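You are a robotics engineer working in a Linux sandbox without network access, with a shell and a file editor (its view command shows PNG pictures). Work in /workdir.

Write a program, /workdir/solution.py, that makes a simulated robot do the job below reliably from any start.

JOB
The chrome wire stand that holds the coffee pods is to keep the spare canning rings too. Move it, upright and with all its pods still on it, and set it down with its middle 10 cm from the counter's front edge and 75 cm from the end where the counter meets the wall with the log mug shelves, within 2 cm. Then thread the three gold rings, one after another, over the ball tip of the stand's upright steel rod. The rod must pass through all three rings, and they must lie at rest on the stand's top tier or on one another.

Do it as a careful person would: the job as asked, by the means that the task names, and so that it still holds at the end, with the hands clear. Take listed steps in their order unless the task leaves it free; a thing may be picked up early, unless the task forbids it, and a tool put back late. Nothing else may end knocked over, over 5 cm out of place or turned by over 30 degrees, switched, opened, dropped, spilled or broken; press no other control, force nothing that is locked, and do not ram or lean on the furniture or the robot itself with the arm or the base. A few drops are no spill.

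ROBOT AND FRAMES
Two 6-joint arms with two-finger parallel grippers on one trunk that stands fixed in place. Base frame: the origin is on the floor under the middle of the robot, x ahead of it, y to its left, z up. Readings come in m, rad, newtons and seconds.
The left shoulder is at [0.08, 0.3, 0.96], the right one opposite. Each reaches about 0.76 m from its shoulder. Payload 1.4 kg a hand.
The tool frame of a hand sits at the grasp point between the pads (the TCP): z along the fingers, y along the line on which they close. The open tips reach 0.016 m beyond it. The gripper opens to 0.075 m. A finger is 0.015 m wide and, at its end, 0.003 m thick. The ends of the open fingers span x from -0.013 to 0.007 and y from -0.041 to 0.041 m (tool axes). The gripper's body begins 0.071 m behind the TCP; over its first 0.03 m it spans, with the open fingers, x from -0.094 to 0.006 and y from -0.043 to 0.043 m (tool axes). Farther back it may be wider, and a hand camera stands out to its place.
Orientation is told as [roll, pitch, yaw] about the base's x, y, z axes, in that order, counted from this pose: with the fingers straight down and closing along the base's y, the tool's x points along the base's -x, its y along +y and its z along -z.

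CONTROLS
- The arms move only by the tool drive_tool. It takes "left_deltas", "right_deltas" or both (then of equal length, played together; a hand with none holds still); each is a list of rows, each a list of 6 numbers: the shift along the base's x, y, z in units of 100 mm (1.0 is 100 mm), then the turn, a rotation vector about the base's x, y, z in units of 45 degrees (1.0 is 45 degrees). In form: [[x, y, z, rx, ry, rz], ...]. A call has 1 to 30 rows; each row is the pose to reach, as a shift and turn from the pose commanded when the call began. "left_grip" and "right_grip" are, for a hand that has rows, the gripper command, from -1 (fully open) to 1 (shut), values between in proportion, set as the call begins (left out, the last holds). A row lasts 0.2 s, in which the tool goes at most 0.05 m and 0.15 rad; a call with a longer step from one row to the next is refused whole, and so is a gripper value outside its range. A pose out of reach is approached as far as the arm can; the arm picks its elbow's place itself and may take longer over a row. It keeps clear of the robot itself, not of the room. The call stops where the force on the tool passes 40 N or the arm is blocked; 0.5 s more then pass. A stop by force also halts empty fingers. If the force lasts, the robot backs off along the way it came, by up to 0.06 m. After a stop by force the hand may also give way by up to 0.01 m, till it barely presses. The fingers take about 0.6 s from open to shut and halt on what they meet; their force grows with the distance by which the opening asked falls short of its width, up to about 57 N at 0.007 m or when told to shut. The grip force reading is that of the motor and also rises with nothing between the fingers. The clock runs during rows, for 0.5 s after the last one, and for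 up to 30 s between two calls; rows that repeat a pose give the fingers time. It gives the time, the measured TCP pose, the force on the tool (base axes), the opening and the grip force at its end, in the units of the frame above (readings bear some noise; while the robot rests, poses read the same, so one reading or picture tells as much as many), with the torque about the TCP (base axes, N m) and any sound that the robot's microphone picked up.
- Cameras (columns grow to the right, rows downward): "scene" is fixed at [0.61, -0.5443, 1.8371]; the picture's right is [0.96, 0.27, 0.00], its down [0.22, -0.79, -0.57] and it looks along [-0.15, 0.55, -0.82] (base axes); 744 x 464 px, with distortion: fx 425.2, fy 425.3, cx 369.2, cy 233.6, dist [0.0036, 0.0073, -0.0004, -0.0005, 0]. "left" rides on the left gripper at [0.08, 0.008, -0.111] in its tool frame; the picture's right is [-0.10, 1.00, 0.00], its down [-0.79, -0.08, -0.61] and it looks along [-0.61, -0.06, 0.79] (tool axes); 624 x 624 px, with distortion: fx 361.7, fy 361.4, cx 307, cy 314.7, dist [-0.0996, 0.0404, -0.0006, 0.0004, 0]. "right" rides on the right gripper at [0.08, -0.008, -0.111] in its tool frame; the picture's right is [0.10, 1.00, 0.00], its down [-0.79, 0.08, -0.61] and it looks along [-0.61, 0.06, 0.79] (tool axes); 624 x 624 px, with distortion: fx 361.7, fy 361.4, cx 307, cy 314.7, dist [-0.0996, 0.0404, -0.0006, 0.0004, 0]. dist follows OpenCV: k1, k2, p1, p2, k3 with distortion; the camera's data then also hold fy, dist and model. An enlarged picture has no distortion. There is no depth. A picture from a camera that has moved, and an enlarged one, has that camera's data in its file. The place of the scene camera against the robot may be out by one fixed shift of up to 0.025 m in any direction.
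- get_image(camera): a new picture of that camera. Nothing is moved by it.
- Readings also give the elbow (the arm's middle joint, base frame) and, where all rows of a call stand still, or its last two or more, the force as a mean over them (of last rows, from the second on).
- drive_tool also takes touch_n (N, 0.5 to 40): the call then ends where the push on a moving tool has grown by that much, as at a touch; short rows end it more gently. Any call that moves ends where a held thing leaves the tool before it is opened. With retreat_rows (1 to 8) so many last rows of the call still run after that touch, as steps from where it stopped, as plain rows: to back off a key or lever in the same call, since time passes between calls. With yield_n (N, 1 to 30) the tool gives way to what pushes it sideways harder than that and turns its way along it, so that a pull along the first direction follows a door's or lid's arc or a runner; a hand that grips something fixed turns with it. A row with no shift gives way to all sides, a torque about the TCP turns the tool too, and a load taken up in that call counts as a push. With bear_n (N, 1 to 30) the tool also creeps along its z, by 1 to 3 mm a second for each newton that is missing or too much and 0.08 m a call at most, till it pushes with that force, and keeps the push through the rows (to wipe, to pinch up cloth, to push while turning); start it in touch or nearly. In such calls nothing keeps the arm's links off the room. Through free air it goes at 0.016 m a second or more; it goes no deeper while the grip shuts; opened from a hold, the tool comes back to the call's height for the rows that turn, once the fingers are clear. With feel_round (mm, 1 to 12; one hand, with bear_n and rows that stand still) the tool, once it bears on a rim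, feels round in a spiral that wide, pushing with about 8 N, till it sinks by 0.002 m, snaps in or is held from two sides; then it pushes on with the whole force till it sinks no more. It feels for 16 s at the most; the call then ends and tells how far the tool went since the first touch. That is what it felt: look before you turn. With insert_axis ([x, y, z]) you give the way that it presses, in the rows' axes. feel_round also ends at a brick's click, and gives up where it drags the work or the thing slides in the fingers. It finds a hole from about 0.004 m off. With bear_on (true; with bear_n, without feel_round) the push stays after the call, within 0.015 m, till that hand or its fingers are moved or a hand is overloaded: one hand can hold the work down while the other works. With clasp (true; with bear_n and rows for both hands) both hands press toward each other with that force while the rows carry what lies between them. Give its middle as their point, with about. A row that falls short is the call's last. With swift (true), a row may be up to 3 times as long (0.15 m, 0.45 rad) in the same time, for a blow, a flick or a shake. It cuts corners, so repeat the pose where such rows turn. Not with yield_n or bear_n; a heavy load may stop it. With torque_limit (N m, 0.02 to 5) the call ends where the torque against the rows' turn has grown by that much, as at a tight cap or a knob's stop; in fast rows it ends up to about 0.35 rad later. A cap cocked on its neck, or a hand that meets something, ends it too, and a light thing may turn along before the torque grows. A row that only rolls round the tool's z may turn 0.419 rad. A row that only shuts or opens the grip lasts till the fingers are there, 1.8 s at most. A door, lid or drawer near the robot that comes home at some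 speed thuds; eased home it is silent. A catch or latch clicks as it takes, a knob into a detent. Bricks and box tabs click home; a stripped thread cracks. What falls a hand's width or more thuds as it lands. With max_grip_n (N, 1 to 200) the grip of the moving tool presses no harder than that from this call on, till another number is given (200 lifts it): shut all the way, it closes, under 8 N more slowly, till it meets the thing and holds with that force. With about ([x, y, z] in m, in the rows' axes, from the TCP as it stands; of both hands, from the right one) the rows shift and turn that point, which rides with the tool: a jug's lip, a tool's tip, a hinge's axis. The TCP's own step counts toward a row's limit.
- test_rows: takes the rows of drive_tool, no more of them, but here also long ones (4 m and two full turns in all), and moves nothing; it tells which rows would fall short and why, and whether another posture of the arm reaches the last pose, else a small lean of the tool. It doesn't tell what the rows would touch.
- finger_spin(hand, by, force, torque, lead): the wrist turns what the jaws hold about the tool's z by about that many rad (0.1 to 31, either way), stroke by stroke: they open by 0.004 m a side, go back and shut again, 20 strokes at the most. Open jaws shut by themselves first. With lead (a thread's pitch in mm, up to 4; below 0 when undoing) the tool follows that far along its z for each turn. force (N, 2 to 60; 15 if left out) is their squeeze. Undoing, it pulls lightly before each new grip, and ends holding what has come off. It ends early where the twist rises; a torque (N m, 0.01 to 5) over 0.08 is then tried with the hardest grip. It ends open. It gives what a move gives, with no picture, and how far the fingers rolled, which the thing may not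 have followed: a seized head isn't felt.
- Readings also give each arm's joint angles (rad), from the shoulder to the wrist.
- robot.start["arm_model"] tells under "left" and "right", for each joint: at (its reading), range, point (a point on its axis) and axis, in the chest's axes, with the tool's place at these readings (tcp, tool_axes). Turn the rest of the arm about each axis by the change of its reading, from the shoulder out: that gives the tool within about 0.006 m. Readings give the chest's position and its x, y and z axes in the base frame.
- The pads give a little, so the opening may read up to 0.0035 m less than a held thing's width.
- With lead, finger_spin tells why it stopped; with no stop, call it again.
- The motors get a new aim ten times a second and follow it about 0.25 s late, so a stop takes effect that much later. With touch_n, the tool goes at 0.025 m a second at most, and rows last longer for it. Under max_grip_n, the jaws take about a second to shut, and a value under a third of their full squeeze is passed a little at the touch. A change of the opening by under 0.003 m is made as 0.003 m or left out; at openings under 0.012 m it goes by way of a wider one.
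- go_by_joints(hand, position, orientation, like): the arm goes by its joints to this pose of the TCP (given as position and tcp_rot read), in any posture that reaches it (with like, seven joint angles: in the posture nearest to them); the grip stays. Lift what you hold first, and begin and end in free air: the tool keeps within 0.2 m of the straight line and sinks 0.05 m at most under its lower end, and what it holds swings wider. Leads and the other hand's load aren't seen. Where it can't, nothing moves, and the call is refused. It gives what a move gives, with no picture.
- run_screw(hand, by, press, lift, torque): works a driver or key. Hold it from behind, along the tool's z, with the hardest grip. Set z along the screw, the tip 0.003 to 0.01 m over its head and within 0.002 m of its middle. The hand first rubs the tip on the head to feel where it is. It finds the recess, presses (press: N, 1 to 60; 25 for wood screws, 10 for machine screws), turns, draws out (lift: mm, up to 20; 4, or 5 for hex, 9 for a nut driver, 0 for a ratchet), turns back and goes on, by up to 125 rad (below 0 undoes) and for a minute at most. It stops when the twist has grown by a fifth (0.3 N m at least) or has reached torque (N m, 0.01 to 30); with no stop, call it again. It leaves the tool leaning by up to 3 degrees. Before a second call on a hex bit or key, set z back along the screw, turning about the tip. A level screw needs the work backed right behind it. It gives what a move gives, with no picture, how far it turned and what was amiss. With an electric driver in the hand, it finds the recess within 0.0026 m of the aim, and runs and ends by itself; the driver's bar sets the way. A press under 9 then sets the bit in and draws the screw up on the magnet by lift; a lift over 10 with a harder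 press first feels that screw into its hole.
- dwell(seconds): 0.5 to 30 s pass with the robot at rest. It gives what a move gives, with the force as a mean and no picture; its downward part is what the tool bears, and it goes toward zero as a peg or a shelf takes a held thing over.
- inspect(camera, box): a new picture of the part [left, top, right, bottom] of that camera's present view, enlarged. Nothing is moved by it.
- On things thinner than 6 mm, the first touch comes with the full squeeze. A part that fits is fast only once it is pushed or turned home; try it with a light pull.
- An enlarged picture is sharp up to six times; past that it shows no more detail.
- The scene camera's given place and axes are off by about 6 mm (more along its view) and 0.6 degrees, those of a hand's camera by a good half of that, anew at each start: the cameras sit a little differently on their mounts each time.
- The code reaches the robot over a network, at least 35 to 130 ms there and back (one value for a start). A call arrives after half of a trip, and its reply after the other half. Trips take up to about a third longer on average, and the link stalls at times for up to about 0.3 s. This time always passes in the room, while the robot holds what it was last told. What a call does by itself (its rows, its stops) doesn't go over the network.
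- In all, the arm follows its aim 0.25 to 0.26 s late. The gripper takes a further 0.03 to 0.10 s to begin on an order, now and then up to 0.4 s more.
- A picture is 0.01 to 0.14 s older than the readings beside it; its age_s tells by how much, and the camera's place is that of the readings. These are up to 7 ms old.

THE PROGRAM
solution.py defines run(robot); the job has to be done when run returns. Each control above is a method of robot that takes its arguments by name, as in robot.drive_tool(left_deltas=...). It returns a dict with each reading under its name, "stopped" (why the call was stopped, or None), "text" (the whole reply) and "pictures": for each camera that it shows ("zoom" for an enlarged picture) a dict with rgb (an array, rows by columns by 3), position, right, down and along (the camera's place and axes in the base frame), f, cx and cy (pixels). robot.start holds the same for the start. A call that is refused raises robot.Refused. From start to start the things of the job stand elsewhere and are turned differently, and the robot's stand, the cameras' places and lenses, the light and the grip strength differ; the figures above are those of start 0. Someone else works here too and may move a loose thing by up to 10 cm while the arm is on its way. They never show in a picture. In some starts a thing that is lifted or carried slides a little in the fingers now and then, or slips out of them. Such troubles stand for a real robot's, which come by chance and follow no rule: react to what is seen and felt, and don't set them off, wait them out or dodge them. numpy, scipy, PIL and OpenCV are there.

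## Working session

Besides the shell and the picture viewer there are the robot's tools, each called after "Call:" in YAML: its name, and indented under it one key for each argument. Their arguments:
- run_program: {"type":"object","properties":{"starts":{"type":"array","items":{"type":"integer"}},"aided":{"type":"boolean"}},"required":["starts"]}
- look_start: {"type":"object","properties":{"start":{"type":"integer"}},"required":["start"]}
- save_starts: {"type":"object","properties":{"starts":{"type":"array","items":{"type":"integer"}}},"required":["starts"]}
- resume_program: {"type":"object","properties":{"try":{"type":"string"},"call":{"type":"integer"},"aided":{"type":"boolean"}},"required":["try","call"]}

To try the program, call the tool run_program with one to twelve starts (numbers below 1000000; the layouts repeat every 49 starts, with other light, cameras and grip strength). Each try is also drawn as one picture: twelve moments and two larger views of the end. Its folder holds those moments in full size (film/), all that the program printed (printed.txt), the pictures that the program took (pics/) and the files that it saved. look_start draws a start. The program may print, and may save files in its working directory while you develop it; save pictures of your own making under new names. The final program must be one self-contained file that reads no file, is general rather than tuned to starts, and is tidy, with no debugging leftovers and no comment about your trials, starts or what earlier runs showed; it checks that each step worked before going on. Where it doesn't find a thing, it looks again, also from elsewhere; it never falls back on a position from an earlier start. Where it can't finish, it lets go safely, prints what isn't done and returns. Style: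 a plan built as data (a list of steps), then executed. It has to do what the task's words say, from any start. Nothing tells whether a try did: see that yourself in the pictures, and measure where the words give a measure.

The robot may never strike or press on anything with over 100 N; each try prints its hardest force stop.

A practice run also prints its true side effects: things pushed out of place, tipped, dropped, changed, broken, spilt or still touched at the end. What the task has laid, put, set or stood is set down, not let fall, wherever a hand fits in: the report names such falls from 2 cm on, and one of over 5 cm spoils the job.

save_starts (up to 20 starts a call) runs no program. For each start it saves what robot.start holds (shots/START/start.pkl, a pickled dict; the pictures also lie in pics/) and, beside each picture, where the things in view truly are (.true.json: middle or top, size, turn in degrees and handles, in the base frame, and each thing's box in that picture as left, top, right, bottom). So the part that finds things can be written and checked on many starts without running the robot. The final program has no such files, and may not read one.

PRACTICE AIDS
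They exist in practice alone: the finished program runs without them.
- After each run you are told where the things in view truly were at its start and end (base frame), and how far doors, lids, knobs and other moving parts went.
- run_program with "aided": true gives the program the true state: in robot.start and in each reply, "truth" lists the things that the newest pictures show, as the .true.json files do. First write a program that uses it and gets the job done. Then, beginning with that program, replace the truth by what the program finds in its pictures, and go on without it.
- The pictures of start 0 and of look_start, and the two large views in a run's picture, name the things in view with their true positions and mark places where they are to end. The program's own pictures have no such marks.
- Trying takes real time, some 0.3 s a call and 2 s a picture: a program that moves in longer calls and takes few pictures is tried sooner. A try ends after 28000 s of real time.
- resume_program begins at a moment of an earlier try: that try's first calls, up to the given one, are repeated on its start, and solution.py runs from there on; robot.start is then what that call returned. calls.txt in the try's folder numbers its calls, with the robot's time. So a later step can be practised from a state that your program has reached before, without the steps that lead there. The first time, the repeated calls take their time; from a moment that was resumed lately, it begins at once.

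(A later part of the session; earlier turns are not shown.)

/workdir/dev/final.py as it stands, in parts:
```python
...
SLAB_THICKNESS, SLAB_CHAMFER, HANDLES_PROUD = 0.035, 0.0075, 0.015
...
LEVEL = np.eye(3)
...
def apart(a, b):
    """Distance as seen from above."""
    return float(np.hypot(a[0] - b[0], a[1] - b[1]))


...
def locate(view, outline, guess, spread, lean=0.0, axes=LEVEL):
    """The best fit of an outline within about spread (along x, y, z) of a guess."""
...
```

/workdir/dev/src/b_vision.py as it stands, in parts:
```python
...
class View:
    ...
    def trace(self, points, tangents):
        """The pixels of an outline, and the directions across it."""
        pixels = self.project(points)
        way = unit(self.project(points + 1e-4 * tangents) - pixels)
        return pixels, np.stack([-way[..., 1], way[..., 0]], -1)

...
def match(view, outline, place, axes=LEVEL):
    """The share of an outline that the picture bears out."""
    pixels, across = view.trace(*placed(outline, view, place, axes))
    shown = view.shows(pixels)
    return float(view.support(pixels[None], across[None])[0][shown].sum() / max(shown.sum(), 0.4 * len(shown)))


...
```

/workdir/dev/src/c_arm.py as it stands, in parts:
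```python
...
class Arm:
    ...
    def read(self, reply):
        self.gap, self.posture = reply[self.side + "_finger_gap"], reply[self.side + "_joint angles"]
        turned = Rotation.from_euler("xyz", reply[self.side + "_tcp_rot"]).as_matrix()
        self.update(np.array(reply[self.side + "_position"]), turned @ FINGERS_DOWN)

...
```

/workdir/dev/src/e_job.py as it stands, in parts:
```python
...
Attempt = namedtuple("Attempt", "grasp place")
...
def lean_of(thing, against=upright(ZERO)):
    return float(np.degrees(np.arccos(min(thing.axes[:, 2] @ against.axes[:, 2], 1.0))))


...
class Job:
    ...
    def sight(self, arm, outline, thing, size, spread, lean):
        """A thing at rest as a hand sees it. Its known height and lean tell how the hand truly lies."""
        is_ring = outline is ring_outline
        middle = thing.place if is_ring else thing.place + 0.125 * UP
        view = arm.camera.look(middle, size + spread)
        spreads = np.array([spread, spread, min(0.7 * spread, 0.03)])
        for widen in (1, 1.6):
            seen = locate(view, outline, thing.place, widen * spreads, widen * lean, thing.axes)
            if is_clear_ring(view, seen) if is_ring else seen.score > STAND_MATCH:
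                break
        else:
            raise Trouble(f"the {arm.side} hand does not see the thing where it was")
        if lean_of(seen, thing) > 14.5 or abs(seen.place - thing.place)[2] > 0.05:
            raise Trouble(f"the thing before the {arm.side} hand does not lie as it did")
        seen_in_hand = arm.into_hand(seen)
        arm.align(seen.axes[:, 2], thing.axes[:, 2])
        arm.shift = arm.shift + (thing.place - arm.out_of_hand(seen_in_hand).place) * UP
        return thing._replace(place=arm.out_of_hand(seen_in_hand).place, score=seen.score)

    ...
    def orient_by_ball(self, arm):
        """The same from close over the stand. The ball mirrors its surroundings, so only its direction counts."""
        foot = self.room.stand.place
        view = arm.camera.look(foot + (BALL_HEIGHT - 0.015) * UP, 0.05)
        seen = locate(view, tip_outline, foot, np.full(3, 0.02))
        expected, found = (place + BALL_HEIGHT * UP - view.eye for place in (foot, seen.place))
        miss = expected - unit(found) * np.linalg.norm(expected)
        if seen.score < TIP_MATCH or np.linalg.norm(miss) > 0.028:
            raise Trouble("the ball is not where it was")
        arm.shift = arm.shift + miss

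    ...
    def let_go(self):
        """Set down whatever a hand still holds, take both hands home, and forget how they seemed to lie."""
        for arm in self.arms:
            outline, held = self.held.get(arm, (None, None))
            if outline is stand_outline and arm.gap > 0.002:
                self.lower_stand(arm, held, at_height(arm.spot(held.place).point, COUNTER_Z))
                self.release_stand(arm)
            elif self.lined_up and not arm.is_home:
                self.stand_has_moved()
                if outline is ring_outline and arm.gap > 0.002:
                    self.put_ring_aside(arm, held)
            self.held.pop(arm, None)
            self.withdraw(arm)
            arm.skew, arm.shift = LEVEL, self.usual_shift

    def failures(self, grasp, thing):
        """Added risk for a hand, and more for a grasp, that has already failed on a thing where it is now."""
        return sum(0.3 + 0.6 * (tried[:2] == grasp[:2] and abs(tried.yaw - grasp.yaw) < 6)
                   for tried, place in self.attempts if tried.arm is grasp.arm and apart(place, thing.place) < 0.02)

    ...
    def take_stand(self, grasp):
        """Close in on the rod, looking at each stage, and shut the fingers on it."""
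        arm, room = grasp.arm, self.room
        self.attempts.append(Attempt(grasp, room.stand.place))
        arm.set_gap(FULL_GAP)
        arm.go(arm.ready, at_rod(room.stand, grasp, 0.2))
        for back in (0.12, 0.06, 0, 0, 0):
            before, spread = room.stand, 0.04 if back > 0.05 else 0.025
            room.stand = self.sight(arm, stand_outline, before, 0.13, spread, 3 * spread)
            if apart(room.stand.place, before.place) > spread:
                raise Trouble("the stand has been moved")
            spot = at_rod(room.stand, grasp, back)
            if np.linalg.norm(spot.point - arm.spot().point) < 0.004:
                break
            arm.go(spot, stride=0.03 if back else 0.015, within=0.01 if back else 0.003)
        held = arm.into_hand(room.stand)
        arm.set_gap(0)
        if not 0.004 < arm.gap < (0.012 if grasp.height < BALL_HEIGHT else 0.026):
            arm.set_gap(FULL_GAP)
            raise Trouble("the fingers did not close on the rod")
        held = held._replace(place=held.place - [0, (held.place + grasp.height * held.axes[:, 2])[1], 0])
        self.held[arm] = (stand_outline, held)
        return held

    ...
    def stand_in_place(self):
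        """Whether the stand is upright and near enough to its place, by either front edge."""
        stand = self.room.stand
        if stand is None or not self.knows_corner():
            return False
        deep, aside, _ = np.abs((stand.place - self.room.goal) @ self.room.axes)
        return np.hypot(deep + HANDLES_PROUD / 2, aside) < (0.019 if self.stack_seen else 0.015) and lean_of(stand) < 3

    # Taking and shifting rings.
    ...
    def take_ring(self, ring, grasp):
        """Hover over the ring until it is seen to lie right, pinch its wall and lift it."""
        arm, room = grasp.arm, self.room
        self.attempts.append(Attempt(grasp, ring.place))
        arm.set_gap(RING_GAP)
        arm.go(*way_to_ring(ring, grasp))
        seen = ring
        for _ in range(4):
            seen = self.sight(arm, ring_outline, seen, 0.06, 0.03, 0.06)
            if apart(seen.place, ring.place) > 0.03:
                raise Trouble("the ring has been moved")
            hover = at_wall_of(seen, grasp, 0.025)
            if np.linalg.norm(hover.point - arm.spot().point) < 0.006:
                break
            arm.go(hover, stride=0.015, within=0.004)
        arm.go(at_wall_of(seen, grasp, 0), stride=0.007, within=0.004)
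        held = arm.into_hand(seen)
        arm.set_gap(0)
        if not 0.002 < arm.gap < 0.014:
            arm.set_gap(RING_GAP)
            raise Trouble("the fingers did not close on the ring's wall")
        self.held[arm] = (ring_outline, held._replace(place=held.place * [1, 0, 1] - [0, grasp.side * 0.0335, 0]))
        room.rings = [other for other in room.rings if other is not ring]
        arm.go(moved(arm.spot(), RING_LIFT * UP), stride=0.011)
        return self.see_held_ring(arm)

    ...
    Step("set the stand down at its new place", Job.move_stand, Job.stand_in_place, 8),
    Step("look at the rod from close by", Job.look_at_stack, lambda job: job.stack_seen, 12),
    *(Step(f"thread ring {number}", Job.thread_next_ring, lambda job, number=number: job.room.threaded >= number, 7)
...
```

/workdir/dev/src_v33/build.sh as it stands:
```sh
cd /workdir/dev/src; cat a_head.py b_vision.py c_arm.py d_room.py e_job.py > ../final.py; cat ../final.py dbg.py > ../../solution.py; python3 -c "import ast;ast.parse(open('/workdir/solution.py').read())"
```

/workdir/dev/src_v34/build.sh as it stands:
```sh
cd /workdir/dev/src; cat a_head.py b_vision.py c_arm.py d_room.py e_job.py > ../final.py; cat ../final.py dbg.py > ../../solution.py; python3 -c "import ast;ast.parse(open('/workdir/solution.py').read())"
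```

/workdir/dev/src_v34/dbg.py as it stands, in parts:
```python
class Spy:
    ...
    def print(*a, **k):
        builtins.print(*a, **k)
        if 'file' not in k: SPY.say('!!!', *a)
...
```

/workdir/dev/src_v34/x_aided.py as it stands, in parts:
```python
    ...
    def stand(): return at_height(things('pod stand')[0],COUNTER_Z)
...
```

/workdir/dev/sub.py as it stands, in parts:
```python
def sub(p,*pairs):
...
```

```bash
cd /workdir; cat > dev/st.py <<'E'
import re,glob,sys,numpy as np
R={}
for f in sorted(glob.glob('/workdir/runs/0[3-9]*/trace.txt')):
    run=f.split('/')[3]; L=open(f).read().split('\n'); prev=''
    for k,(a,b) in enumerate(zip(L,L[1:])):
        m=re.match(r'\[(\d+)\] PIC \d+ (\w+) (\S+)( \[\(.*)?',a)
        if not m or not b.startswith('     '): continue
        g=re.match(r' +(\w+) ([\d.]+) \[.*?\] d\[(.*?)\] lean\[(.*?)\]',b)
        if not g: continue
        d=np.array(g.group(3).split(),float); ln=np.array(g.group(4).split(),float)
        tag=m.group(3)
        if tag in('sight<take_ring',) and m.group(4): continue
        if m.group(2)=='scene' and 'held' not in tag: continue
        if 'see_rings' in tag or 'top_ring' in tag: continue
        R.setdefault((tag,m.group(2)=='scene'),[]).append((round(np.hypot(*d[:2])),round(abs(d[2])),float(g.group(2)),run[4:]+':'+m.group(1)))
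for k,r in R.items():
    print(k,len(r),'\n  xy',[(x[0],x[3]) for x in sorted(r,reverse=True)[:5]],'\n  z',[x[1] for x in sorted(r,key=lambda x:-x[1])[:5]],'score',[(x[2],x[3]) for x in sorted(r,key=lambda x:x[2])[:4]])
E
python3 dev/st.py
```

```text
('sight<line_up', False) 65 
  xy [(36, 'start73:15'), (35, 'start5:15'), (30, 'start72:15'), (25, 'start24:15'), (24, 'start15:15')] 
  z [37, 37, 36, 33, 32] score [(0.52, 'start68:15'), (0.54, 'start21:15'), (0.54, 'start9:15'), (0.54, 'start56:15')]
('sight<take_stand', False) 358 
  xy [(48, 'start9:106'), (48, 'start9:67'), (47, 'start9:80'), (47, 'start9:119'), (45, 'start9:54')] 
  z [33, 27, 27, 26, 26] score [(0.48, 'start35:28'), (0.51, 'start15:32'), (0.51, 'start16:47'), (0.51, 'start26:28')]
('see_held_stand<carry_stand', True) 307 
  xy [(37, 'start73:41'), (35, 'start24:40'), (31, 'start16:83'), (25, 'start10:39'), (25, 'start59:38')] 
  z [26, 25, 20, 10, 10] score [(0.3, 'start82:141'), (0.32, 'start82:108'), (0.33, 'start33:99'), (0.34, 'start27:98')]
('see_held_stand<place_stand', True) 173 
  xy [(22, 'start84:251'), (14, 'start84:78'), (13, 'start9:108'), (13, 'start53:86'), (11, 'start56:76')] 
  z [12, 8, 7, 6, 6] score [(0.31, 'start82:149'), (0.33, 'start82:152'), (0.35, 'start82:146'), (0.35, 'start82:158')]
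('sight<orient', False) 454 
  xy [(29, 'start5:90'), (26, 'start29:92'), (25, 'start54:130'), (25, 'start73:94'), (24, 'start26:84')] 
  z [34, 29, 28, 28, 28] score [(0.41, 'start6:196'), (0.42, 'start63:191'), (0.42, 'start58:199'), (0.43, 'start16:187')]
('look_at_stack', False) 11 
  xy [(4, 'start35:428'), (4, 'start35:464'), (4, 'start35:250'), (4, 'start35:357'), (4, 'start35:323')] 
  z [16, 16, 16, 15, 15] score [(0.0, 'start21:85'), (0.0, 'start31:91'), (0.0, 'start33:127'), (0.0, 'start35:126')]
('sight<take_ring', False) 433 
  xy [(24, 'start54:176'), (20, 'start15:135'), (18, 'start72:164'), (16, 'start72:109'), (16, 'start49:189')] 
  z [25, 21, 20, 17, 14] score [(0.72, 'start76:145'), (0.72, 'start77:104'), (0.73, 'start27:200'), (0.73, 'start53:107')]
('see_held_ring<take_ring', False) 210 
  xy [(11, 'start5:135'), (11, 'start10:148'), (11, 'start7:166'), (10, 'start10:184'), (9, 'start82:225')] 
  z [4, 3, 2, 2, 2] score [(0.0, 'start26:128'), (0.0, 'start26:182'), (0.0, 'start5:168'), (0.0, 'start6:102')]
('see_held_ring<thread', False) 634 
  xy [(11, 'start52:134'), (10, 'start35:209'), (7, 'start6:195'), (5, 'start71:221'), (5, 'start56:187')] 
  z [5, 5, 5, 4, 4] score [(0.46, 'start4:148'), (0.46, 'start57:169'), (0.47, 'start58:189'), (0.48, 'start58:150')]
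('orient_by_ball<thread', False) 249 
  xy [(39, 'start58:154'), (38, 'start70:220'), (36, 'start32:110'), (35, 'start8:146'), (34, 'start11:122')] 
  z [16, 14, 13, 12, 12] score [(0.4, 'start84:379'), (0.42, 'start30:148'), (0.43, 'start64:126'), (0.44, 'start68:182')]
('look_at_stack<thread', False) 11 
  xy [(5, 'start21:181'), (4, 'start35:185'), (4, 'start35:153'), (4, 'start21:112'), (3, 'start31:121')] 
  z [16, 15, 15, 15, 15] score [(0.36, 'start21:181'), (0.39, 'start31:206'), (0.39, 'start33:232'), (0.73, 'start35:185')]
('see_held_stand<carry_stand', False) 3 
  xy [(7, 'start82:142'), (4, 'start82:109'), (2, 'start33:100')] 
  z [1, 0, 0] score [(0.5, 'start33:100'), (0.56, 'start82:142'), (0.58, 'start82:109')]
('see_held_ring<shift_ring', False) 17 
  xy [(1, 'start75:185'), (1, 'start52:229'), (1, 'start68:157'), (1, 'start68:212'), (1, 'start20:169')] 
  z [1, 1, 1, 1, 0] score [(0.65, 'start52:229'), (0.66, 'start20:169'), (0.67, 'start30:177'), (0.67, 'start76:218')]
('see_held_stand<place_stand', False) 2 
  xy [(9, 'start82:150'), (1, 'start82:153')] 
  z [3, 1] score [(0.54, 'start82:150'), (0.55, 'start82:153')]
```

```bash
cd /workdir/dev; python3 - <<'E'
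from sub import sub
sub('e_job.py',
('''locate(view, tip_outline, foot, np.full(3, 0.02))''','''locate(view, tip_outline, foot, np.array([0.024, 0.022, 0.018]))'''),
('''abs(seen.place - thing.place)[2] > 0.05:''','''abs(seen.place - thing.place)[2] > max(spread, 0.05):'''),
('''            arm.skew, arm.shift = LEVEL, self.usual_shift
''','''            arm.skew, arm.shift = LEVEL, self.usual_shift
        self.stack_seen = False
'''),
('''        return np.hypot(deep + HANDLES_PROUD / 2, aside) < (0.019 if self.stack_seen else 0.015) and lean_of(stand) < 3
''','''        tolerance = 0.019 if self.stack_seen or self.room.threaded else 0.015
        return np.hypot(deep + HANDLES_PROUD / 2, aside) < tolerance and lean_of(stand) < 3
'''),
('''lambda job: job.stack_seen, 12)''','''lambda job: job.stack_seen, 25)'''),
('''        arm, room = grasp.arm, self.room
        self.attempts.append(Attempt(grasp, ring.place))
''','''        arm, room = grasp.arm, self.room
        tolerance = 0.045 if self.failures(grasp, ring) else 0.03
        self.attempts.append(Attempt(grasp, ring.place))
'''),
('''            if apart(seen.place, ring.place) > 0.03:
''','''            if apart(seen.place, ring.place) > tolerance:
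'''),
('''        arm, room = grasp.arm, self.room
        self.attempts.append(Attempt(grasp, room.stand.place))
''','''        arm, room = grasp.arm, self.room
        tolerance = 0.06 if self.failures(grasp, room.stand) else 0.04
        self.attempts.append(Attempt(grasp, room.stand.place))
'''),
('''            if apart(room.stand.place, before.place) > spread:
''','''            if apart(room.stand.place, before.place) > (tolerance if back > 0.05 else spread):
'''),
)
E
sh build.sh; awk 'length>120' final.py; cp -r src src_v37
```

```text
(no output)
```

Call:
run_program:
  starts: [79,80,81,83,98,99,100,101,102,103,104,105]
  aided: true

```text
start 79: the program ran to its end; ended at 299 s after 242 calls; force stops 0; side effects: none; picture: runs/037_start79/film.png
truly, at the start (base frame, m): pod stand middle [0.659, 0.398, 1.035], turned -178.0 degrees; canning ring middle [0.582, 0.186, 0.917], turned -102.0 degrees; canning ring middle [0.607, 0.006, 0.917], turned 0.0 degrees; canning ring middle [0.652, -0.376, 0.917], turned -85.0 degrees; coffee pod middle [0.629, 0.365, 0.94], turned -178.0 degrees; coffee pod middle [0.626, 0.428, 0.94], turned -178.0 degrees; coffee cabinet right drawer middle [0.667, -0.274, 0.742], slid to 0.0 (shut 0.0, open 0.384); coffee pod middle [0.692, 0.368, 0.94], turned -178.0 degrees; coffee cabinet left drawer middle [0.667, 0.242, 0.742], slid to 0.0 (shut 0.0, open 0.384); coffee pod middle [0.689, 0.431, 0.94], turned -178.0 degrees; back door lever middle [0.298, 0.631, 0.98], turned to -0.0 degrees (shut 0.0, open 45.0); creamer canister middle [0.715, 0.03, 1.035], turned -25.0 degrees
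truly, at the end (base frame, m): pod stand middle [0.546, -0.197, 1.035], turned 118.0 degrees; canning ring middle [0.554, -0.196, 1.116], turned -164.0 degrees; canning ring middle [0.552, -0.197, 1.086], turned -14.0 degrees; canning ring middle [0.554, -0.195, 1.101], turned -58.0 degrees; coffee pod middle [0.503, -0.184, 0.94], turned 118.0 degrees; coffee pod middle [0.534, -0.24, 0.94], turned 118.0 degrees; coffee pod middle [0.559, -0.153, 0.94], turned 118.0 degrees; back door lever middle [0.298, 0.631, 0.98], turned to -0.0 degrees (shut 0.0, open 45.0); coffee pod middle [0.589, -0.209, 0.94], turned 118.0 degrees; red door curtain middle [0.005, 0.472, 1.195], turned to 0.0 degrees (shut 0.0, open 80.0); back door middle [-0.015, 0.631, 0.861], turned to 0.0 degrees (shut 0.0, open 100.0)
truly, parts that move: coffee cabinet right drawer slides from 0 (shut) to 384 (open) mm: 0 at the start, 0 to 0 on the way, 0 at the end; coffee cabinet left drawer slides from 0 (shut) to 384 (open) mm: 0 at the start, 0 to 0 on the way, 0 at the end; back door lever turns from 0 (shut) to 45 (open) degrees: -0 at the start, -0 to -0 on the way, -0 at the end; red door curtain turns from 0 (shut) to 80 (open) degrees: 0 at the start, 0 to 0 on the way, 0 at the end; back door turns from 0 (shut) to 100 (open) degrees: 0 at the start, 0 to 0 on the way, 0 at the end; coffee maker lid turns from 0 (shut) to 75 (open) degrees: 54.9 at the start, 54.9 to 54.9 on the way, 54.9 at the end; ceiling light switch turns from -25 (shut) to 25 (open) degrees: -25 at the start, -25 to -25 on the way, -25 at the end; pod coffee maker small cup button slides from 0 (shut) to 3 (open) mm: -0 at the start, -0 to -0 on the way, -0 at the end
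thread ring 1: the right hand does not see the thing where it was
Done: the stand is at its new place with the three rings on its rod.

start 80: the program ran to its end; ended at 261 s after 221 calls; force stops 0; side effects: none; picture: runs/037_start80/film.png
truly, at the start (base frame, m): pod stand middle [0.65, 0.38, 1.035], turned 0.0 degrees; canning ring middle [0.545, 0.076, 0.917], turned -80.0 degrees; canning ring middle [0.581, -0.048, 0.917], turned 97.0 degrees; canning ring middle [0.496, -0.334, 0.917], turned -115.0 degrees; coffee pod middle [0.619, 0.348, 0.94], turned 0.0 degrees; coffee pod middle [0.618, 0.411, 0.94], turned 0.0 degrees; coffee pod middle [0.682, 0.349, 0.94], turned 0.0 degrees; coffee pod middle [0.681, 0.412, 0.94], turned 0.0 degrees; coffee cabinet left drawer middle [0.667, 0.242, 0.742], slid to 0.0 (shut 0.0, open 0.384); coffee cabinet right drawer middle [0.667, -0.274, 0.742], slid to 0.0 (shut 0.0, open 0.384); creamer canister middle [0.715, 0.03, 1.035], turned -25.0 degrees
truly, at the end (base frame, m): pod stand middle [0.548, -0.195, 1.035], turned -61.0 degrees; canning ring middle [0.55, -0.197, 1.116], turned -100.0 degrees; canning ring middle [0.549, -0.196, 1.086], turned 82.0 degrees; canning ring middle [0.55, -0.196, 1.101], turned -105.0 degrees; coffee pod middle [0.504, -0.184, 0.94], turned -61.0 degrees; coffee pod middle [0.536, -0.239, 0.94], turned -61.0 degrees; coffee pod middle [0.56, -0.152, 0.94], turned -61.0 degrees; coffee pod middle [0.591, -0.207, 0.94], turned -61.0 degrees; red door curtain middle [0.005, 0.472, 1.195], turned to 0.0 degrees (shut 0.0, open 80.0); back door middle [-0.015, 0.631, 0.861], turned to 0.0 degrees (shut 0.0, open 100.0)
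truly, parts that move: coffee cabinet left drawer slides from 0 (shut) to 384 (open) mm: 0 at the start, 0 to 0 on the way, 0 at the end; coffee cabinet right drawer slides from 0 (shut) to 384 (open) mm: 0 at the start, 0 to 0 on the way, 0 at the end; red door curtain turns from 0 (shut) to 80 (open) degrees: 0 at the start, 0 to 0 on the way, 0 at the end; back door turns from 0 (shut) to 100 (open) degrees: 0 at the start, 0 to 0 on the way, 0 at the end; coffee maker lid turns from 0 (shut) to 75 (open) degrees: 54.9 at the start, 54.9 to 54.9 on the way, 54.9 at the end; pendant light switch turns from -25 (shut) to 25 (open) degrees: 25 at the start, 25 to 25 on the way, 25 at the end; ceiling light switch turns from -25 (shut) to 25 (open) degrees: -25 at the start, -25 to -25 on the way, -25 at the end; pod coffee maker small cup button slides from 0 (shut) to 3 (open) mm: -0 at the start, -0 to -0 on the way, -0 at the end
thread ring 3: the ring has been moved
Done: the stand is at its new place with the three rings on its rod.

start 81: the program ran to its end; ended at 261 s after 234 calls; force stops 0; side effects: none; picture: runs/037_start81/film.png
truly, at the start (base frame, m): pod stand middle [0.604, 0.342, 1.035], turned -85.0 degrees; canning ring middle [0.542, 0.117, 0.917], turned 38.0 degrees; canning ring middle [0.501, -0.064, 0.917], turned 167.0 degrees; canning ring middle [0.661, -0.358, 0.917], turned -91.0 degrees; coffee pod middle [0.575, 0.307, 0.94], turned -85.0 degrees; coffee pod middle [0.569, 0.371, 0.94], turned -85.0 degrees; coffee cabinet right drawer middle [0.667, -0.274, 0.742], slid to 0.0 (shut 0.0, open 0.384); coffee pod middle [0.633, 0.377, 0.94], turned -85.0 degrees; back door lever middle [0.298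, 0.631, 0.98], turned to -0.0 degrees (shut 0.0, open 45.0); coffee cabinet left drawer middle [0.667, 0.242, 0.742], slid to 0.0 (shut 0.0, open 0.384)
truly, at the end (base frame, m): pod stand middle [0.545, -0.199, 1.035], turned -156.0 degrees; canning ring middle [0.541, -0.201, 1.116], turned 38.0 degrees; canning ring middle [0.545, -0.2, 1.086], turned 168.0 degrees; canning ring middle [0.545, -0.197, 1.101], turned -102.0 degrees; coffee pod middle [0.503, -0.184, 0.94], turned -156.0 degrees; coffee pod middle [0.531, -0.243, 0.94], turned -156.0 degrees; back door lever middle [0.298, 0.631, 0.98], turned to -0.0 degrees (shut 0.0, open 45.0); coffee pod middle [0.561, -0.158, 0.94], turned -156.0 degrees; coffee pod middle [0.586, -0.216, 0.94], turned -155.0 degrees; red door curtain middle [0.005, 0.472, 1.195], turned to 0.0 degrees (shut 0.0, open 80.0); back door middle [-0.015, 0.631, 0.861], turned to 0.0 degrees (shut 0.0, open 100.0)
truly, parts that move: coffee cabinet right drawer slides from 0 (shut) to 384 (open) mm: 0 at the start, 0 to 0 on the way, 0 at the end; back door lever turns from 0 (shut) to 45 (open) degrees: -0 at the start, -0 to -0 on the way, -0 at the end; coffee cabinet left drawer slides from 0 (shut) to 384 (open) mm: 0 at the start, 0 to 0 on the way, 0 at the end; red door curtain turns from 0 (shut) to 80 (open) degrees: 0 at the start, 0 to 0 on the way, 0 at the end; back door turns from 0 (shut) to 100 (open) degrees: 0 at the start, 0 to 0 on the way, 0 at the end; coffee maker lid turns from 0 (shut) to 75 (open) degrees: 54.9 at the start, 54.9 to 54.9 on the way, 54.9 at the end; pendant light switch turns from -25 (shut) to 25 (open) degrees: 25 at the start, 25 to 25 on the way, 25 at the end; ceiling light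 switch turns from -25 (shut) to 25 (open) degrees: -25 at the start, -25 to -25 on the way, -25 at the end
set the stand down at its new place: the left arm was stopped on its way
Done: the stand is at its new place with the three rings on its rod.

start 83: the program ran to its end; ended at 228 s after 205 calls; force stops 0; side effects: none; picture: runs/037_start83/film.png
truly, at the start (base frame, m): pod stand middle [0.635, 0.339, 1.035], turned 89.0 degrees; canning ring middle [0.585, 0.113, 0.917], turned 70.0 degrees; canning ring middle [0.492, -0.024, 0.917], turned -38.0 degrees; canning ring middle [0.6, -0.482, 0.917], turned 15.0 degrees; coffee pod middle [0.603, 0.307, 0.94], turned 89.0 degrees; coffee pod middle [0.603, 0.371, 0.94], turned 89.0 degrees; coffee pod middle [0.667, 0.307, 0.94], turned 89.0 degrees; coffee pod middle [0.667, 0.371, 0.94], turned 89.0 degrees; coffee cabinet right drawer middle [0.667, -0.274, 0.742], slid to 0.0 (shut 0.0, open 0.384); coffee cabinet left drawer middle [0.667, 0.242, 0.742], slid to 0.0 (shut 0.0, open 0.384); back door lever middle [0.298, 0.631, 0.98], turned to -0.0 degrees (shut 0.0, open 45.0); creamer canister middle [0.715, 0.03, 1.035], turned -25.0 degrees
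truly, at the end (base frame, m): pod stand middle [0.55, -0.204, 1.035], turned 25.0 degrees; canning ring middle [0.55, -0.206, 1.116], turned 25.0 degrees; canning ring middle [0.55, -0.205, 1.086], turned -86.0 degrees; canning ring middle [0.551, -0.205, 1.101], turned 65.0 degrees; coffee pod middle [0.508, -0.189, 0.94], turned 25.0 degrees; coffee pod middle [0.535, -0.246, 0.94], turned 25.0 degrees; back door lever middle [0.298, 0.631, 0.98], turned to -0.0 degrees (shut 0.0, open 45.0); coffee pod middle [0.565, -0.161, 0.94], turned 25.0 degrees; coffee pod middle [0.592, -0.218, 0.94], turned 25.0 degrees; red door curtain middle [0.005, 0.472, 1.195], turned to 0.0 degrees (shut 0.0, open 80.0); back door middle [-0.015, 0.631, 0.861], turned to 0.0 degrees (shut 0.0, open 100.0); coffee cabinet right drawer middle [0.667, -0.274, 0.742], slid to 0.0 (shut 0.0, open 0.384)
truly, parts that move: coffee cabinet right drawer slides from 0 (shut) to 384 (open) mm: 0 at the start, 0 to 0 on the way, 0 at the end; coffee cabinet left drawer slides from 0 (shut) to 384 (open) mm: 0 at the start, 0 to 0 on the way, 0 at the end; back door lever turns from 0 (shut) to 45 (open) degrees: -0 at the start, -0 to -0 on the way, -0 at the end; red door curtain turns from 0 (shut) to 80 (open) degrees: 0 at the start, 0 to 0 on the way, 0 at the end; back door turns from 0 (shut) to 100 (open) degrees: 0 at the start, 0 to 0 on the way, 0 at the end; coffee maker lid turns from 0 (shut) to 75 (open) degrees: 54.9 at the start, 54.9 to 54.9 on the way, 54.9 at the end; pendant light switch turns from -25 (shut) to 25 (open) degrees: 25 at the start, 25 to 25 on the way, 25 at the end; ceiling light switch turns from -25 (shut) to 25 (open) degrees: -25 at the start, -25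 to -25 on the way, -25 at the end
Done: the stand is at its new place with the three rings on its rod.

start 98: the program ran to its end; ended at 276 s after 260 calls; force stops 0; side effects: none; picture: runs/037_start98/film.png
truly, at the start (base frame, m): pod stand middle [0.65, 0.38, 1.035], turned 0.0 degrees; canning ring middle [0.494, 0.154, 0.917], turned 71.0 degrees; canning ring middle [0.575, -0.071, 0.917], turned 80.0 degrees; canning ring middle [0.563, -0.345, 0.917], turned -78.0 degrees; coffee pod middle [0.619, 0.348, 0.94], turned 0.0 degrees; coffee pod middle [0.618, 0.411, 0.94], turned 0.0 degrees; coffee pod middle [0.682, 0.349, 0.94], turned 0.0 degrees; coffee cabinet right drawer middle [0.667, -0.274, 0.742], slid to 0.0 (shut 0.0, open 0.384); coffee pod middle [0.681, 0.412, 0.94], turned 0.0 degrees; coffee cabinet left drawer middle [0.667, 0.242, 0.742], slid to 0.0 (shut 0.0, open 0.384); back door lever middle [0.298, 0.631, 0.98], turned to -0.0 degrees (shut 0.0, open 45.0); creamer canister middle [0.715, 0.03, 1.035], turned -25.0 degrees
truly, at the end (base frame, m): pod stand middle [0.546, -0.194, 1.035], turned -64.0 degrees; canning ring middle [0.555, -0.194, 1.116], turned 39.0 degrees; canning ring middle [0.548, -0.196, 1.086], turned 83.0 degrees; canning ring middle [0.553, -0.195, 1.101], turned -59.0 degrees; coffee pod middle [0.503, -0.181, 0.94], turned -64.0 degrees; coffee pod middle [0.532, -0.237, 0.94], turned -64.0 degrees; coffee pod middle [0.56, -0.152, 0.94], turned -64.0 degrees; back door lever middle [0.298, 0.631, 0.98], turned to -0.0 degrees (shut 0.0, open 45.0); coffee pod middle [0.589, -0.209, 0.94], turned -64.0 degrees; red door curtain middle [0.005, 0.472, 1.195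], turned to 0.0 degrees (shut 0.0, open 80.0); back door middle [-0.015, 0.631, 0.861], turned to 0.0 degrees (shut 0.0, open 100.0)
truly, parts that move: coffee cabinet right drawer slides from 0 (shut) to 384 (open) mm: 0 at the start, 0 to 0 on the way, 0 at the end; coffee cabinet left drawer slides from 0 (shut) to 384 (open) mm: 0 at the start, 0 to 0 on the way, 0 at the end; back door lever turns from 0 (shut) to 45 (open) degrees: -0 at the start, -0 to -0 on the way, -0 at the end; red door curtain turns from 0 (shut) to 80 (open) degrees: 0 at the start, 0 to 0 on the way, 0 at the end; back door turns from 0 (shut) to 100 (open) degrees: 0 at the start, 0 to 0 on the way, 0 at the end; coffee maker lid turns from 0 (shut) to 75 (open) degrees: 54.9 at the start, 54.9 to 54.9 on the way, 54.9 at the end; pendant light switch turns from -25 (shut) to 25 (open) degrees: 25 at the start, 25 to 25 on the way, 25 at the end; ceiling light switch turns from -25 (shut) to 25 (open) degrees: -25 at the start, -25 to -25 on the way, -25 at the end
Done: the stand is at its new place with the three rings on its rod.

start 99: the program ran to its end; ended at 217 s after 186 calls; force stops 0; side effects: none; picture: runs/037_start99/film.png
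truly, at the start (base frame, m): pod stand middle [0.653, 0.334, 1.035], turned 94.0 degrees; canning ring middle [0.502, 0.201, 0.917], turned 43.0 degrees; canning ring middle [0.562, 0.034, 0.917], turned -24.0 degrees; canning ring middle [0.61, -0.302, 0.917], turned -162.0 degrees; coffee pod middle [0.624, 0.3, 0.94], turned 94.0 degrees; coffee pod middle [0.619, 0.363, 0.94], turned 94.0 degrees; coffee pod middle [0.687, 0.305, 0.94], turned 94.0 degrees; coffee pod middle [0.682, 0.368, 0.94], turned 94.0 degrees; coffee cabinet left drawer middle [0.667, 0.292, 0.742], slid to 0.0 (shut 0.0, open 0.384); coffee cabinet right drawer middle [0.667, -0.224, 0.742], slid to 0.0 (shut 0.0, open 0.384); back door lever middle [0.298, 0.681, 0.98], turned to -0.0 degrees (shut 0.0, open 45.0); creamer canister middle [0.715, 0.08, 1.035], turned -25.0 degrees
truly, at the end (base frame, m): pod stand middle [0.545, -0.147, 1.035], turned 33.0 degrees; canning ring middle [0.555, -0.143, 1.116], turned 9.0 degrees; canning ring middle [0.549, -0.144, 1.101], turned -41.0 degrees; canning ring middle [0.545, -0.142, 1.086], turned -143.0 degrees; coffee pod middle [0.501, -0.138, 0.94], turned 33.0 degrees; coffee pod middle [0.536, -0.191, 0.94], turned 33.0 degrees; coffee pod middle [0.554, -0.102, 0.94], turned 33.0 degrees; coffee pod middle [0.589, -0.155, 0.94], turned 33.0 degrees; back door lever middle [0.298, 0.681, 0.98], turned to -0.0 degrees (shut 0.0, open 45.0); red door curtain middle [0.005, 0.522, 1.195], turned to 0.0 degrees (shut 0.0, open 80.0); coffee cabinet left drawer middle [0.667, 0.292, 0.742], slid to 0.0 (shut 0.0, open 0.384)
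truly, parts that move: coffee cabinet left drawer slides from 0 (shut) to 384 (open) mm: 0 at the start, 0 to 0 on the way, 0 at the end; coffee cabinet right drawer slides from 0 (shut) to 384 (open) mm: 0 at the start, 0 to 0 on the way, 0 at the end; back door lever turns from 0 (shut) to 45 (open) degrees: -0 at the start, -0 to -0 on the way, -0 at the end; red door curtain turns from 0 (shut) to 80 (open) degrees: 0 at the start, 0 to 0 on the way, 0 at the end; coffee maker lid turns from 0 (shut) to 75 (open) degrees: 54.9 at the start, 54.9 to 54.9 on the way, 54.9 at the end; pod coffee maker small cup button slides from 0 (shut) to 3 (open) mm: -0 at the start, -0 to -0 on the way, -0 at the end; pendant light switch turns from -25 (shut) to 25 (open) degrees: 25 at the start, 25 to 25 on the way, 25 at the end; ceiling light switch turns from -25 (shut) to 25 (open) degrees: -25 at the start, -25 to -25 on the way, -25 at the end
Done: the stand is at its new place with the three rings on its rod.

start 100: the program ran to its end; ended at 230 s after 198 calls; force stops 0; side effects: none; picture: runs/037_start100/film.png
truly, at the start (base frame, m): pod stand middle [0.638, 0.305, 1.035], turned 94.0 degrees; canning ring middle [0.531, 0.133, 0.917], turned 158.0 degrees; canning ring middle [0.601, 0.017, 0.917], turned 168.0 degrees; canning ring middle [0.587, -0.454, 0.917], turned -52.0 degrees; coffee pod middle [0.604, 0.334, 0.94], turned 94.0 degrees; coffee pod middle [0.609, 0.271, 0.94], turned 94.0 degrees; coffee pod middle [0.667, 0.339, 0.94], turned 94.0 degrees; coffee pod middle [0.672, 0.276, 0.94], turned 94.0 degrees; coffee cabinet right drawer middle [0.667, -0.274, 0.742], slid to 0.0 (shut 0.0, open 0.384);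 coffee cabinet left drawer middle [0.667, 0.242, 0.742], slid to 0.0 (shut 0.0, open 0.384); creamer canister middle [0.715, 0.03, 1.035], turned -25.0 degrees
truly, at the end (base frame, m): pod stand middle [0.543, -0.197, 1.035], turned 36.0 degrees; canning ring middle [0.553, -0.198, 1.116], turned 122.0 degrees; canning ring middle [0.548, -0.198, 1.086], turned 143.0 degrees; canning ring middle [0.551, -0.195, 1.101], turned -14.0 degrees; coffee pod middle [0.499, -0.191, 0.94], turned 36.0 degrees; coffee pod middle [0.537, -0.242, 0.94], turned 36.0 degrees; coffee pod middle [0.55, -0.153, 0.94], turned 36.0 degrees; back door lever middle [0.298, 0.631, 0.98], turned to -0.0 degrees (shut 0.0, open 45.0); coffee pod middle [0.588, -0.203, 0.94], turned 36.0 degrees; red door curtain middle [0.005, 0.472, 1.195], turned to 0.0 degrees (shut 0.0, open 80.0); back door middle [-0.015, 0.631, 0.861], turned to 0.0 degrees (shut 0.0, open 100.0)
truly, parts that move: coffee cabinet right drawer slides from 0 (shut) to 384 (open) mm: 0 at the start, 0 to 0 on the way, 0 at the end; coffee cabinet left drawer slides from 0 (shut) to 384 (open) mm: 0 at the start, 0 to 0 on the way, 0 at the end; red door curtain turns from 0 (shut) to 80 (open) degrees: 0 at the start, 0 to 0 on the way, 0 at the end; back door turns from 0 (shut) to 100 (open) degrees: 0 at the start, 0 to 0 on the way, 0 at the end; back door lever turns from 0 (shut) to 45 (open) degrees: -0 at the start, -0 to -0 on the way, -0 at the end; coffee maker lid turns from 0 (shut) to 75 (open) degrees: 54.9 at the start, 54.9 to 54.9 on the way, 54.9 at the end; pod coffee maker small cup button slides from 0 (shut) to 3 (open) mm: -0 at the start, -0 to -0 on the way, -0 at the end; pendant light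 switch turns from -25 (shut) to 25 (open) degrees: 25 at the start, 25 to 25 on the way, 25 at the end
Done: the stand is at its new place with the three rings on its rod.

start 101: the program ran to its end; ended at 352 s after 298 calls; force stops 0; side effects: none; picture: runs/037_start101/film.png
truly, at the start (base frame, m): pod stand middle [0.69, 0.477, 1.035], turned 83.0 degrees; canning ring middle [0.614, 0.258, 0.917], turned 111.0 degrees; canning ring middle [0.646, 0.029, 0.917], turned 154.0 degrees; canning ring middle [0.693, -0.302, 0.917], turned 165.0 degrees; coffee pod middle [0.655, 0.449, 0.94], turned 83.0 degrees; coffee pod middle [0.662, 0.512, 0.94], turned 83.0 degrees; coffee cabinet left drawer middle [0.717, 0.292, 0.742], slid to 0.0 (shut 0.0, open 0.384); coffee pod middle [0.718, 0.442, 0.94], turned 83.0 degrees; coffee cabinet right drawer middle [0.717, -0.224, 0.742], slid to 0.0 (shut 0.0, open 0.384); coffee pod middle [0.725, 0.505, 0.94], turned 83.0 degrees
truly, at the end (base frame, m): pod stand middle [0.598, -0.152, 1.035], turned 3.0 degrees; canning ring middle [0.609, -0.15, 1.116], turned 83.0 degrees; canning ring middle [0.609, -0.15, 1.101], turned 148.0 degrees; canning ring middle [0.607, -0.148, 1.086], turned 168.0 degrees; coffee pod middle [0.569, -0.187, 0.94], turned 3.0 degrees; coffee pod middle [0.565, -0.123, 0.94], turned 2.0 degrees; coffee pod middle [0.632, -0.182, 0.94], turned 4.0 degrees; red door curtain middle [0.055, 0.522, 1.195], turned to 0.0 degrees (shut 0.0, open 80.0); coffee pod middle [0.63, -0.118, 0.94], turned 3.0 degrees; back door middle [0.035, 0.681, 0.861], turned to 0.0 degrees (shut 0.0, open 100.0)
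truly, parts that move: coffee cabinet left drawer slides from 0 (shut) to 384 (open) mm: 0 at the start, 0 to 0 on the way, 0 at the end; coffee cabinet right drawer slides from 0 (shut) to 384 (open) mm: 0 at the start, 0 to 0 on the way, 0 at the end; red door curtain turns from 0 (shut) to 80 (open) degrees: 0 at the start, 0 to 0 on the way, 0 at the end; back door turns from 0 (shut) to 100 (open) degrees: 0 at the start, 0 to 0 on the way, 0 at the end; coffee maker lid turns from 0 (shut) to 75 (open) degrees: 54.9 at the start, 54.9 to 54.9 on the way, 54.9 at the end; ceiling light switch turns from -25 (shut) to 25 (open) degrees: -25 at the start, -25 to -25 on the way, -25 at the end; pod coffee maker large cup button slides from 0 (shut) to 3 (open) mm: -0 at the start, -0 to -0 on the way, -0 at the end
thread ring 1: the ring has been moved
Done: the stand is at its new place with the three rings on its rod.

start 102: the program ran to its end; ended at 233 s after 204 calls; force stops 0; side effects: none; picture: runs/037_start102/film.png
truly, at the start (base frame, m): pod stand middle [0.657, 0.41, 1.035], turned 92.0 degrees; canning ring middle [0.555, 0.123, 0.917], turned 152.0 degrees; canning ring middle [0.547, -0.049, 0.917], turned -87.0 degrees; canning ring middle [0.628, -0.381, 0.917], turned -149.0 degrees; coffee pod middle [0.627, 0.376, 0.94], turned 92.0 degrees; coffee pod middle [0.623, 0.44, 0.94], turned 92.0 degrees; coffee cabinet right drawer middle [0.667, -0.274, 0.742], slid to 0.0 (shut 0.0, open 0.384); coffee pod middle [0.691, 0.38, 0.94], turned 92.0 degrees; coffee cabinet left drawer middle [0.667, 0.242, 0.742], slid to 0.0 (shut 0.0, open 0.384); coffee pod middle [0.687, 0.444, 0.94], turned 92.0 degrees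; creamer canister middle [0.715, 0.03, 1.035], turned -25.0 degrees
truly, at the end (base frame, m): pod stand middle [0.546, -0.195, 1.035], turned 30.0 degrees; canning ring middle [0.547, -0.192, 1.116], turned 130.0 degrees; canning ring middle [0.545, -0.193, 1.086], turned -96.0 degrees; canning ring middle [0.547, -0.192, 1.101], turned -135.0 degrees; coffee pod middle [0.502, -0.185, 0.94], turned 30.0 degrees; coffee pod middle [0.535, -0.239, 0.94], turned 30.0 degrees; coffee pod middle [0.557, -0.152, 0.94], turned 30.0 degrees; back door lever middle [0.298, 0.631, 0.98], turned to -0.0 degrees (shut 0.0, open 45.0); coffee pod middle [0.589, -0.206, 0.94], turned 30.0 degrees; red door curtain middle [0.005, 0.472, 1.195], turned to 0.0 degrees (shut 0.0, open 80.0); back door middle [-0.015, 0.631, 0.861], turned to 0.0 degrees (shut 0.0, open 100.0)
truly, parts that move: coffee cabinet right drawer slides from 0 (shut) to 384 (open) mm: 0 at the start, 0 to 0 on the way, 0 at the end; coffee cabinet left drawer slides from 0 (shut) to 384 (open) mm: 0 at the start, 0 to 0 on the way, 0 at the end; red door curtain turns from 0 (shut) to 80 (open) degrees: 0 at the start, 0 to 0 on the way, 0 at the end; back door turns from 0 (shut) to 100 (open) degrees: 0 at the start, 0 to 0 on the way, 0 at the end; back door lever turns from 0 (shut) to 45 (open) degrees: -0 at the start, -0 to -0 on the way, -0 at the end; coffee maker lid turns from 0 (shut) to 75 (open) degrees: 54.9 at the start, 54.9 to 54.9 on the way, 54.9 at the end; pendant light switch turns from -25 (shut) to 25 (open) degrees: 25 at the start, 25 to 25 on the way, 25 at the end; ceiling light switch turns from -25 (shut) to 25 (open) degrees: -25 at the start, -25 to -25 on the way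, -25 at the end
Done: the stand is at its new place with the three rings on its rod.

start 103: the program ran to its end; ended at 274 s after 253 calls; force stops 0; side effects: none; picture: runs/037_start103/film.png
truly, at the start (base frame, m): pod stand middle [0.598, 0.379, 1.035], turned -84.0 degrees; canning ring middle [0.57, 0.077, 0.917], turned -175.0 degrees; canning ring middle [0.523, -0.052, 0.917], turned 151.0 degrees; canning ring middle [0.643, -0.426, 0.917], turned 170.0 degrees; coffee pod middle [0.57, 0.344, 0.94], turned -84.0 degrees; coffee pod middle [0.563, 0.407, 0.94], turned -84.0 degrees; coffee pod middle [0.633, 0.351, 0.94], turned -84.0 degrees; coffee pod middle [0.626, 0.414, 0.94], turned -84.0 degrees; coffee cabinet right drawer middle [0.667, -0.274, 0.742], slid to 0.0 (shut 0.0, open 0.384); coffee cabinet left drawer middle [0.667, 0.242, 0.742], slid to 0.0 (shut 0.0, open 0.384); creamer canister middle [0.715, 0.03, 1.035], turned -25.0 degrees
truly, at the end (base frame, m): pod stand middle [0.551, -0.193, 1.035], turned -149.0 degrees; canning ring middle [0.557, -0.192, 1.116], turned 158.0 degrees; canning ring middle [0.552, -0.192, 1.086], turned 129.0 degrees; canning ring middle [0.554, -0.191, 1.101], turned -160.0 degrees; coffee pod middle [0.507, -0.183, 0.94], turned -149.0 degrees; coffee pod middle [0.541, -0.237, 0.94], turned -149.0 degrees; coffee pod middle [0.561, -0.149, 0.94], turned -149.0 degrees; coffee pod middle [0.595, -0.203, 0.94], turned -149.0 degrees; red door curtain middle [0.005, 0.472, 1.195], turned to 0.0 degrees (shut 0.0, open 80.0); back door middle [-0.015, 0.631, 0.861], turned to 0.0 degrees (shut 0.0, open 100.0); coffee cabinet left drawer middle [0.667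, 0.242, 0.742], slid to 0.0 (shut 0.0, open 0.384)
truly, parts that move: coffee cabinet right drawer slides from 0 (shut) to 384 (open) mm: 0 at the start, 0 to 0 on the way, 0 at the end; coffee cabinet left drawer slides from 0 (shut) to 384 (open) mm: 0 at the start, 0 to 0 on the way, 0 at the end; red door curtain turns from 0 (shut) to 80 (open) degrees: 0 at the start, 0 to 0 on the way, 0 at the end; back door turns from 0 (shut) to 100 (open) degrees: 0 at the start, 0 to 0 on the way, 0 at the end; pendant light switch turns from -25 (shut) to 25 (open) degrees: 25 at the start, 25 to 25 on the way, 25 at the end; ceiling light switch turns from -25 (shut) to 25 (open) degrees: -25 at the start, -25 to -25 on the way, -25 at the end; coffee maker lid turns from 0 (shut) to 75 (open) degrees: 54.9 at the start, 54.9 to 54.9 on the way, 54.9 at the end; pod coffee maker large cup button slides from 0 (shut) to 3 (open) mm: -0 at the start, -0 to -0 on the way, -0 at the end
Done: the stand is at its new place with the three rings on its rod.

start 104: the program ran to its end; ended at 300 s after 248 calls; force stops 0; side effects: none; picture: runs/037_start104/film.png
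truly, at the start (base frame, m): pod stand middle [0.646, 0.345, 1.035], turned -2.0 degrees; canning ring middle [0.591, 0.205, 0.917], turned -171.0 degrees; canning ring middle [0.57, 0.078, 0.917], turned 52.0 degrees; canning ring middle [0.686, -0.349, 0.917], turned 124.0 degrees; coffee pod middle [0.614, 0.314, 0.94], turned -2.0 degrees; coffee pod middle [0.615, 0.377, 0.94], turned -2.0 degrees; coffee pod middle [0.677, 0.313, 0.94], turned -2.0 degrees; coffee pod middle [0.678, 0.376, 0.94], turned -2.0 degrees; coffee cabinet left drawer middle [0.717, 0.292, 0.742], slid to 0.0 (shut 0.0, open 0.384); coffee cabinet right drawer middle [0.717, -0.224, 0.742], slid to 0.0 (shut 0.0, open 0.384)
truly, at the end (base frame, m): pod stand middle [0.598, -0.15, 1.035], turned -58.0 degrees; canning ring middle [0.61, -0.149, 1.116], turned 149.0 degrees; canning ring middle [0.601, -0.153, 1.101], turned 41.0 degrees; canning ring middle [0.6, -0.152, 1.086], turned 137.0 degrees; coffee pod middle [0.554, -0.141, 0.94], turned -58.0 degrees; coffee pod middle [0.588, -0.194, 0.94], turned -58.0 degrees; red door curtain middle [0.055, 0.522, 1.195], turned to 0.0 degrees (shut 0.0, open 80.0); coffee pod middle [0.608, -0.106, 0.94], turned -58.0 degrees; coffee pod middle [0.642, -0.16, 0.94], turned -58.0 degrees; back door middle [0.035, 0.681, 0.861], turned to 0.0 degrees (shut 0.0, open 100.0)
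truly, parts that move: coffee cabinet left drawer slides from 0 (shut) to 384 (open) mm: 0 at the start, 0 to 0 on the way, 0 at the end; coffee cabinet right drawer slides from 0 (shut) to 384 (open) mm: 0 at the start, 0 to 0 on the way, 0 at the end; red door curtain turns from 0 (shut) to 80 (open) degrees: 0 at the start, 0 to 0 on the way, 0 at the end; back door turns from 0 (shut) to 100 (open) degrees: 0 at the start, 0 to 0 on the way, 0 at the end; back door lever turns from 0 (shut) to 45 (open) degrees: -0 at the start, -0 to -0 on the way, -0 at the end; coffee maker lid turns from 0 (shut) to 75 (open) degrees: 54.9 at the start, 54.9 to 54.9 on the way, 54.9 at the end; pendant light switch turns from -25 (shut) to 25 (open) degrees: 25 at the start, 25 to 25 on the way, 25 at the end; ceiling light switch turns from -25 (shut) to 25 (open) degrees: -25 at the start, -25 to -25 on the way, -25 at the end
Done: the stand is at its new place with the three rings on its rod.

start 105: the program ran to its end; ended at 240 s after 218 calls; force stops 0; side effects: none; picture: runs/037_start105/film.png
truly, at the start (base frame, m): pod stand middle [0.65, 0.43, 1.035], turned 0.0 degrees; canning ring middle [0.578, 0.125, 0.917], turned 47.0 degrees; canning ring middle [0.512, -0.014, 0.917], turned -109.0 degrees; canning ring middle [0.666, -0.306, 0.917], turned -94.0 degrees; coffee pod middle [0.619, 0.398, 0.94], turned 0.0 degrees; coffee pod middle [0.618, 0.461, 0.94], turned 0.0 degrees; coffee cabinet left drawer middle [0.667, 0.292, 0.742], slid to 0.0 (shut 0.0, open 0.384); coffee pod middle [0.682, 0.399, 0.94], turned 0.0 degrees; coffee cabinet right drawer middle [0.667, -0.224, 0.742], slid to 0.0 (shut 0.0, open 0.384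); coffee pod middle [0.681, 0.462, 0.94], turned 0.0 degrees; back door lever middle [0.298, 0.681, 0.98], turned to -0.0 degrees (shut 0.0, open 45.0); creamer canister middle [0.715, 0.08, 1.035], turned -25.0 degrees
truly, at the end (base frame, m): pod stand middle [0.548, -0.153, 1.035], turned -62.0 degrees; canning ring middle [0.552, -0.15, 1.116], turned 18.0 degrees; canning ring middle [0.55, -0.151, 1.086], turned -134.0 degrees; canning ring middle [0.55, -0.15, 1.101], turned -68.0 degrees; coffee pod middle [0.503, -0.139, 0.94], turned -63.0 degrees; coffee pod middle [0.535, -0.196, 0.94], turned -62.0 degrees; coffee pod middle [0.561, -0.11, 0.94], turned -62.0 degrees; coffee pod middle [0.591, -0.166, 0.94], turned -62.0 degrees; back door lever middle [0.298, 0.681, 0.98], turned to -0.0 degrees (shut 0.0, open 45.0); red door curtain middle [0.005, 0.522, 1.195], turned to 0.0 degrees (shut 0.0, open 80.0)
truly, parts that move: coffee cabinet left drawer slides from 0 (shut) to 384 (open) mm: 0 at the start, 0 to 0 on the way, 0 at the end; coffee cabinet right drawer slides from 0 (shut) to 384 (open) mm: 0 at the start, 0 to 0 on the way, 0 at the end; back door lever turns from 0 (shut) to 45 (open) degrees: -0 at the start, -0 to -0 on the way, -0 at the end; red door curtain turns from 0 (shut) to 80 (open) degrees: 0 at the start, 0 to 0 on the way, 0 at the end; coffee maker lid turns from 0 (shut) to 75 (open) degrees: 54.9 at the start, 54.9 to 54.9 on the way, 54.9 at the end; pendant light switch turns from -25 (shut) to 25 (open) degrees: 25 at the start, 25 to 25 on the way, 25 at the end; ceiling light switch turns from -25 (shut) to 25 (open) degrees: -25 at the start, -25 to -25 on the way, -25 at the end; pod coffee maker small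 cup button slides from 0 (shut) to 3 (open) mm: -0 at the start, -0 to -0 on the way, -0 at the end
Done: the stand is at its new place with the three rings on its rod.
```

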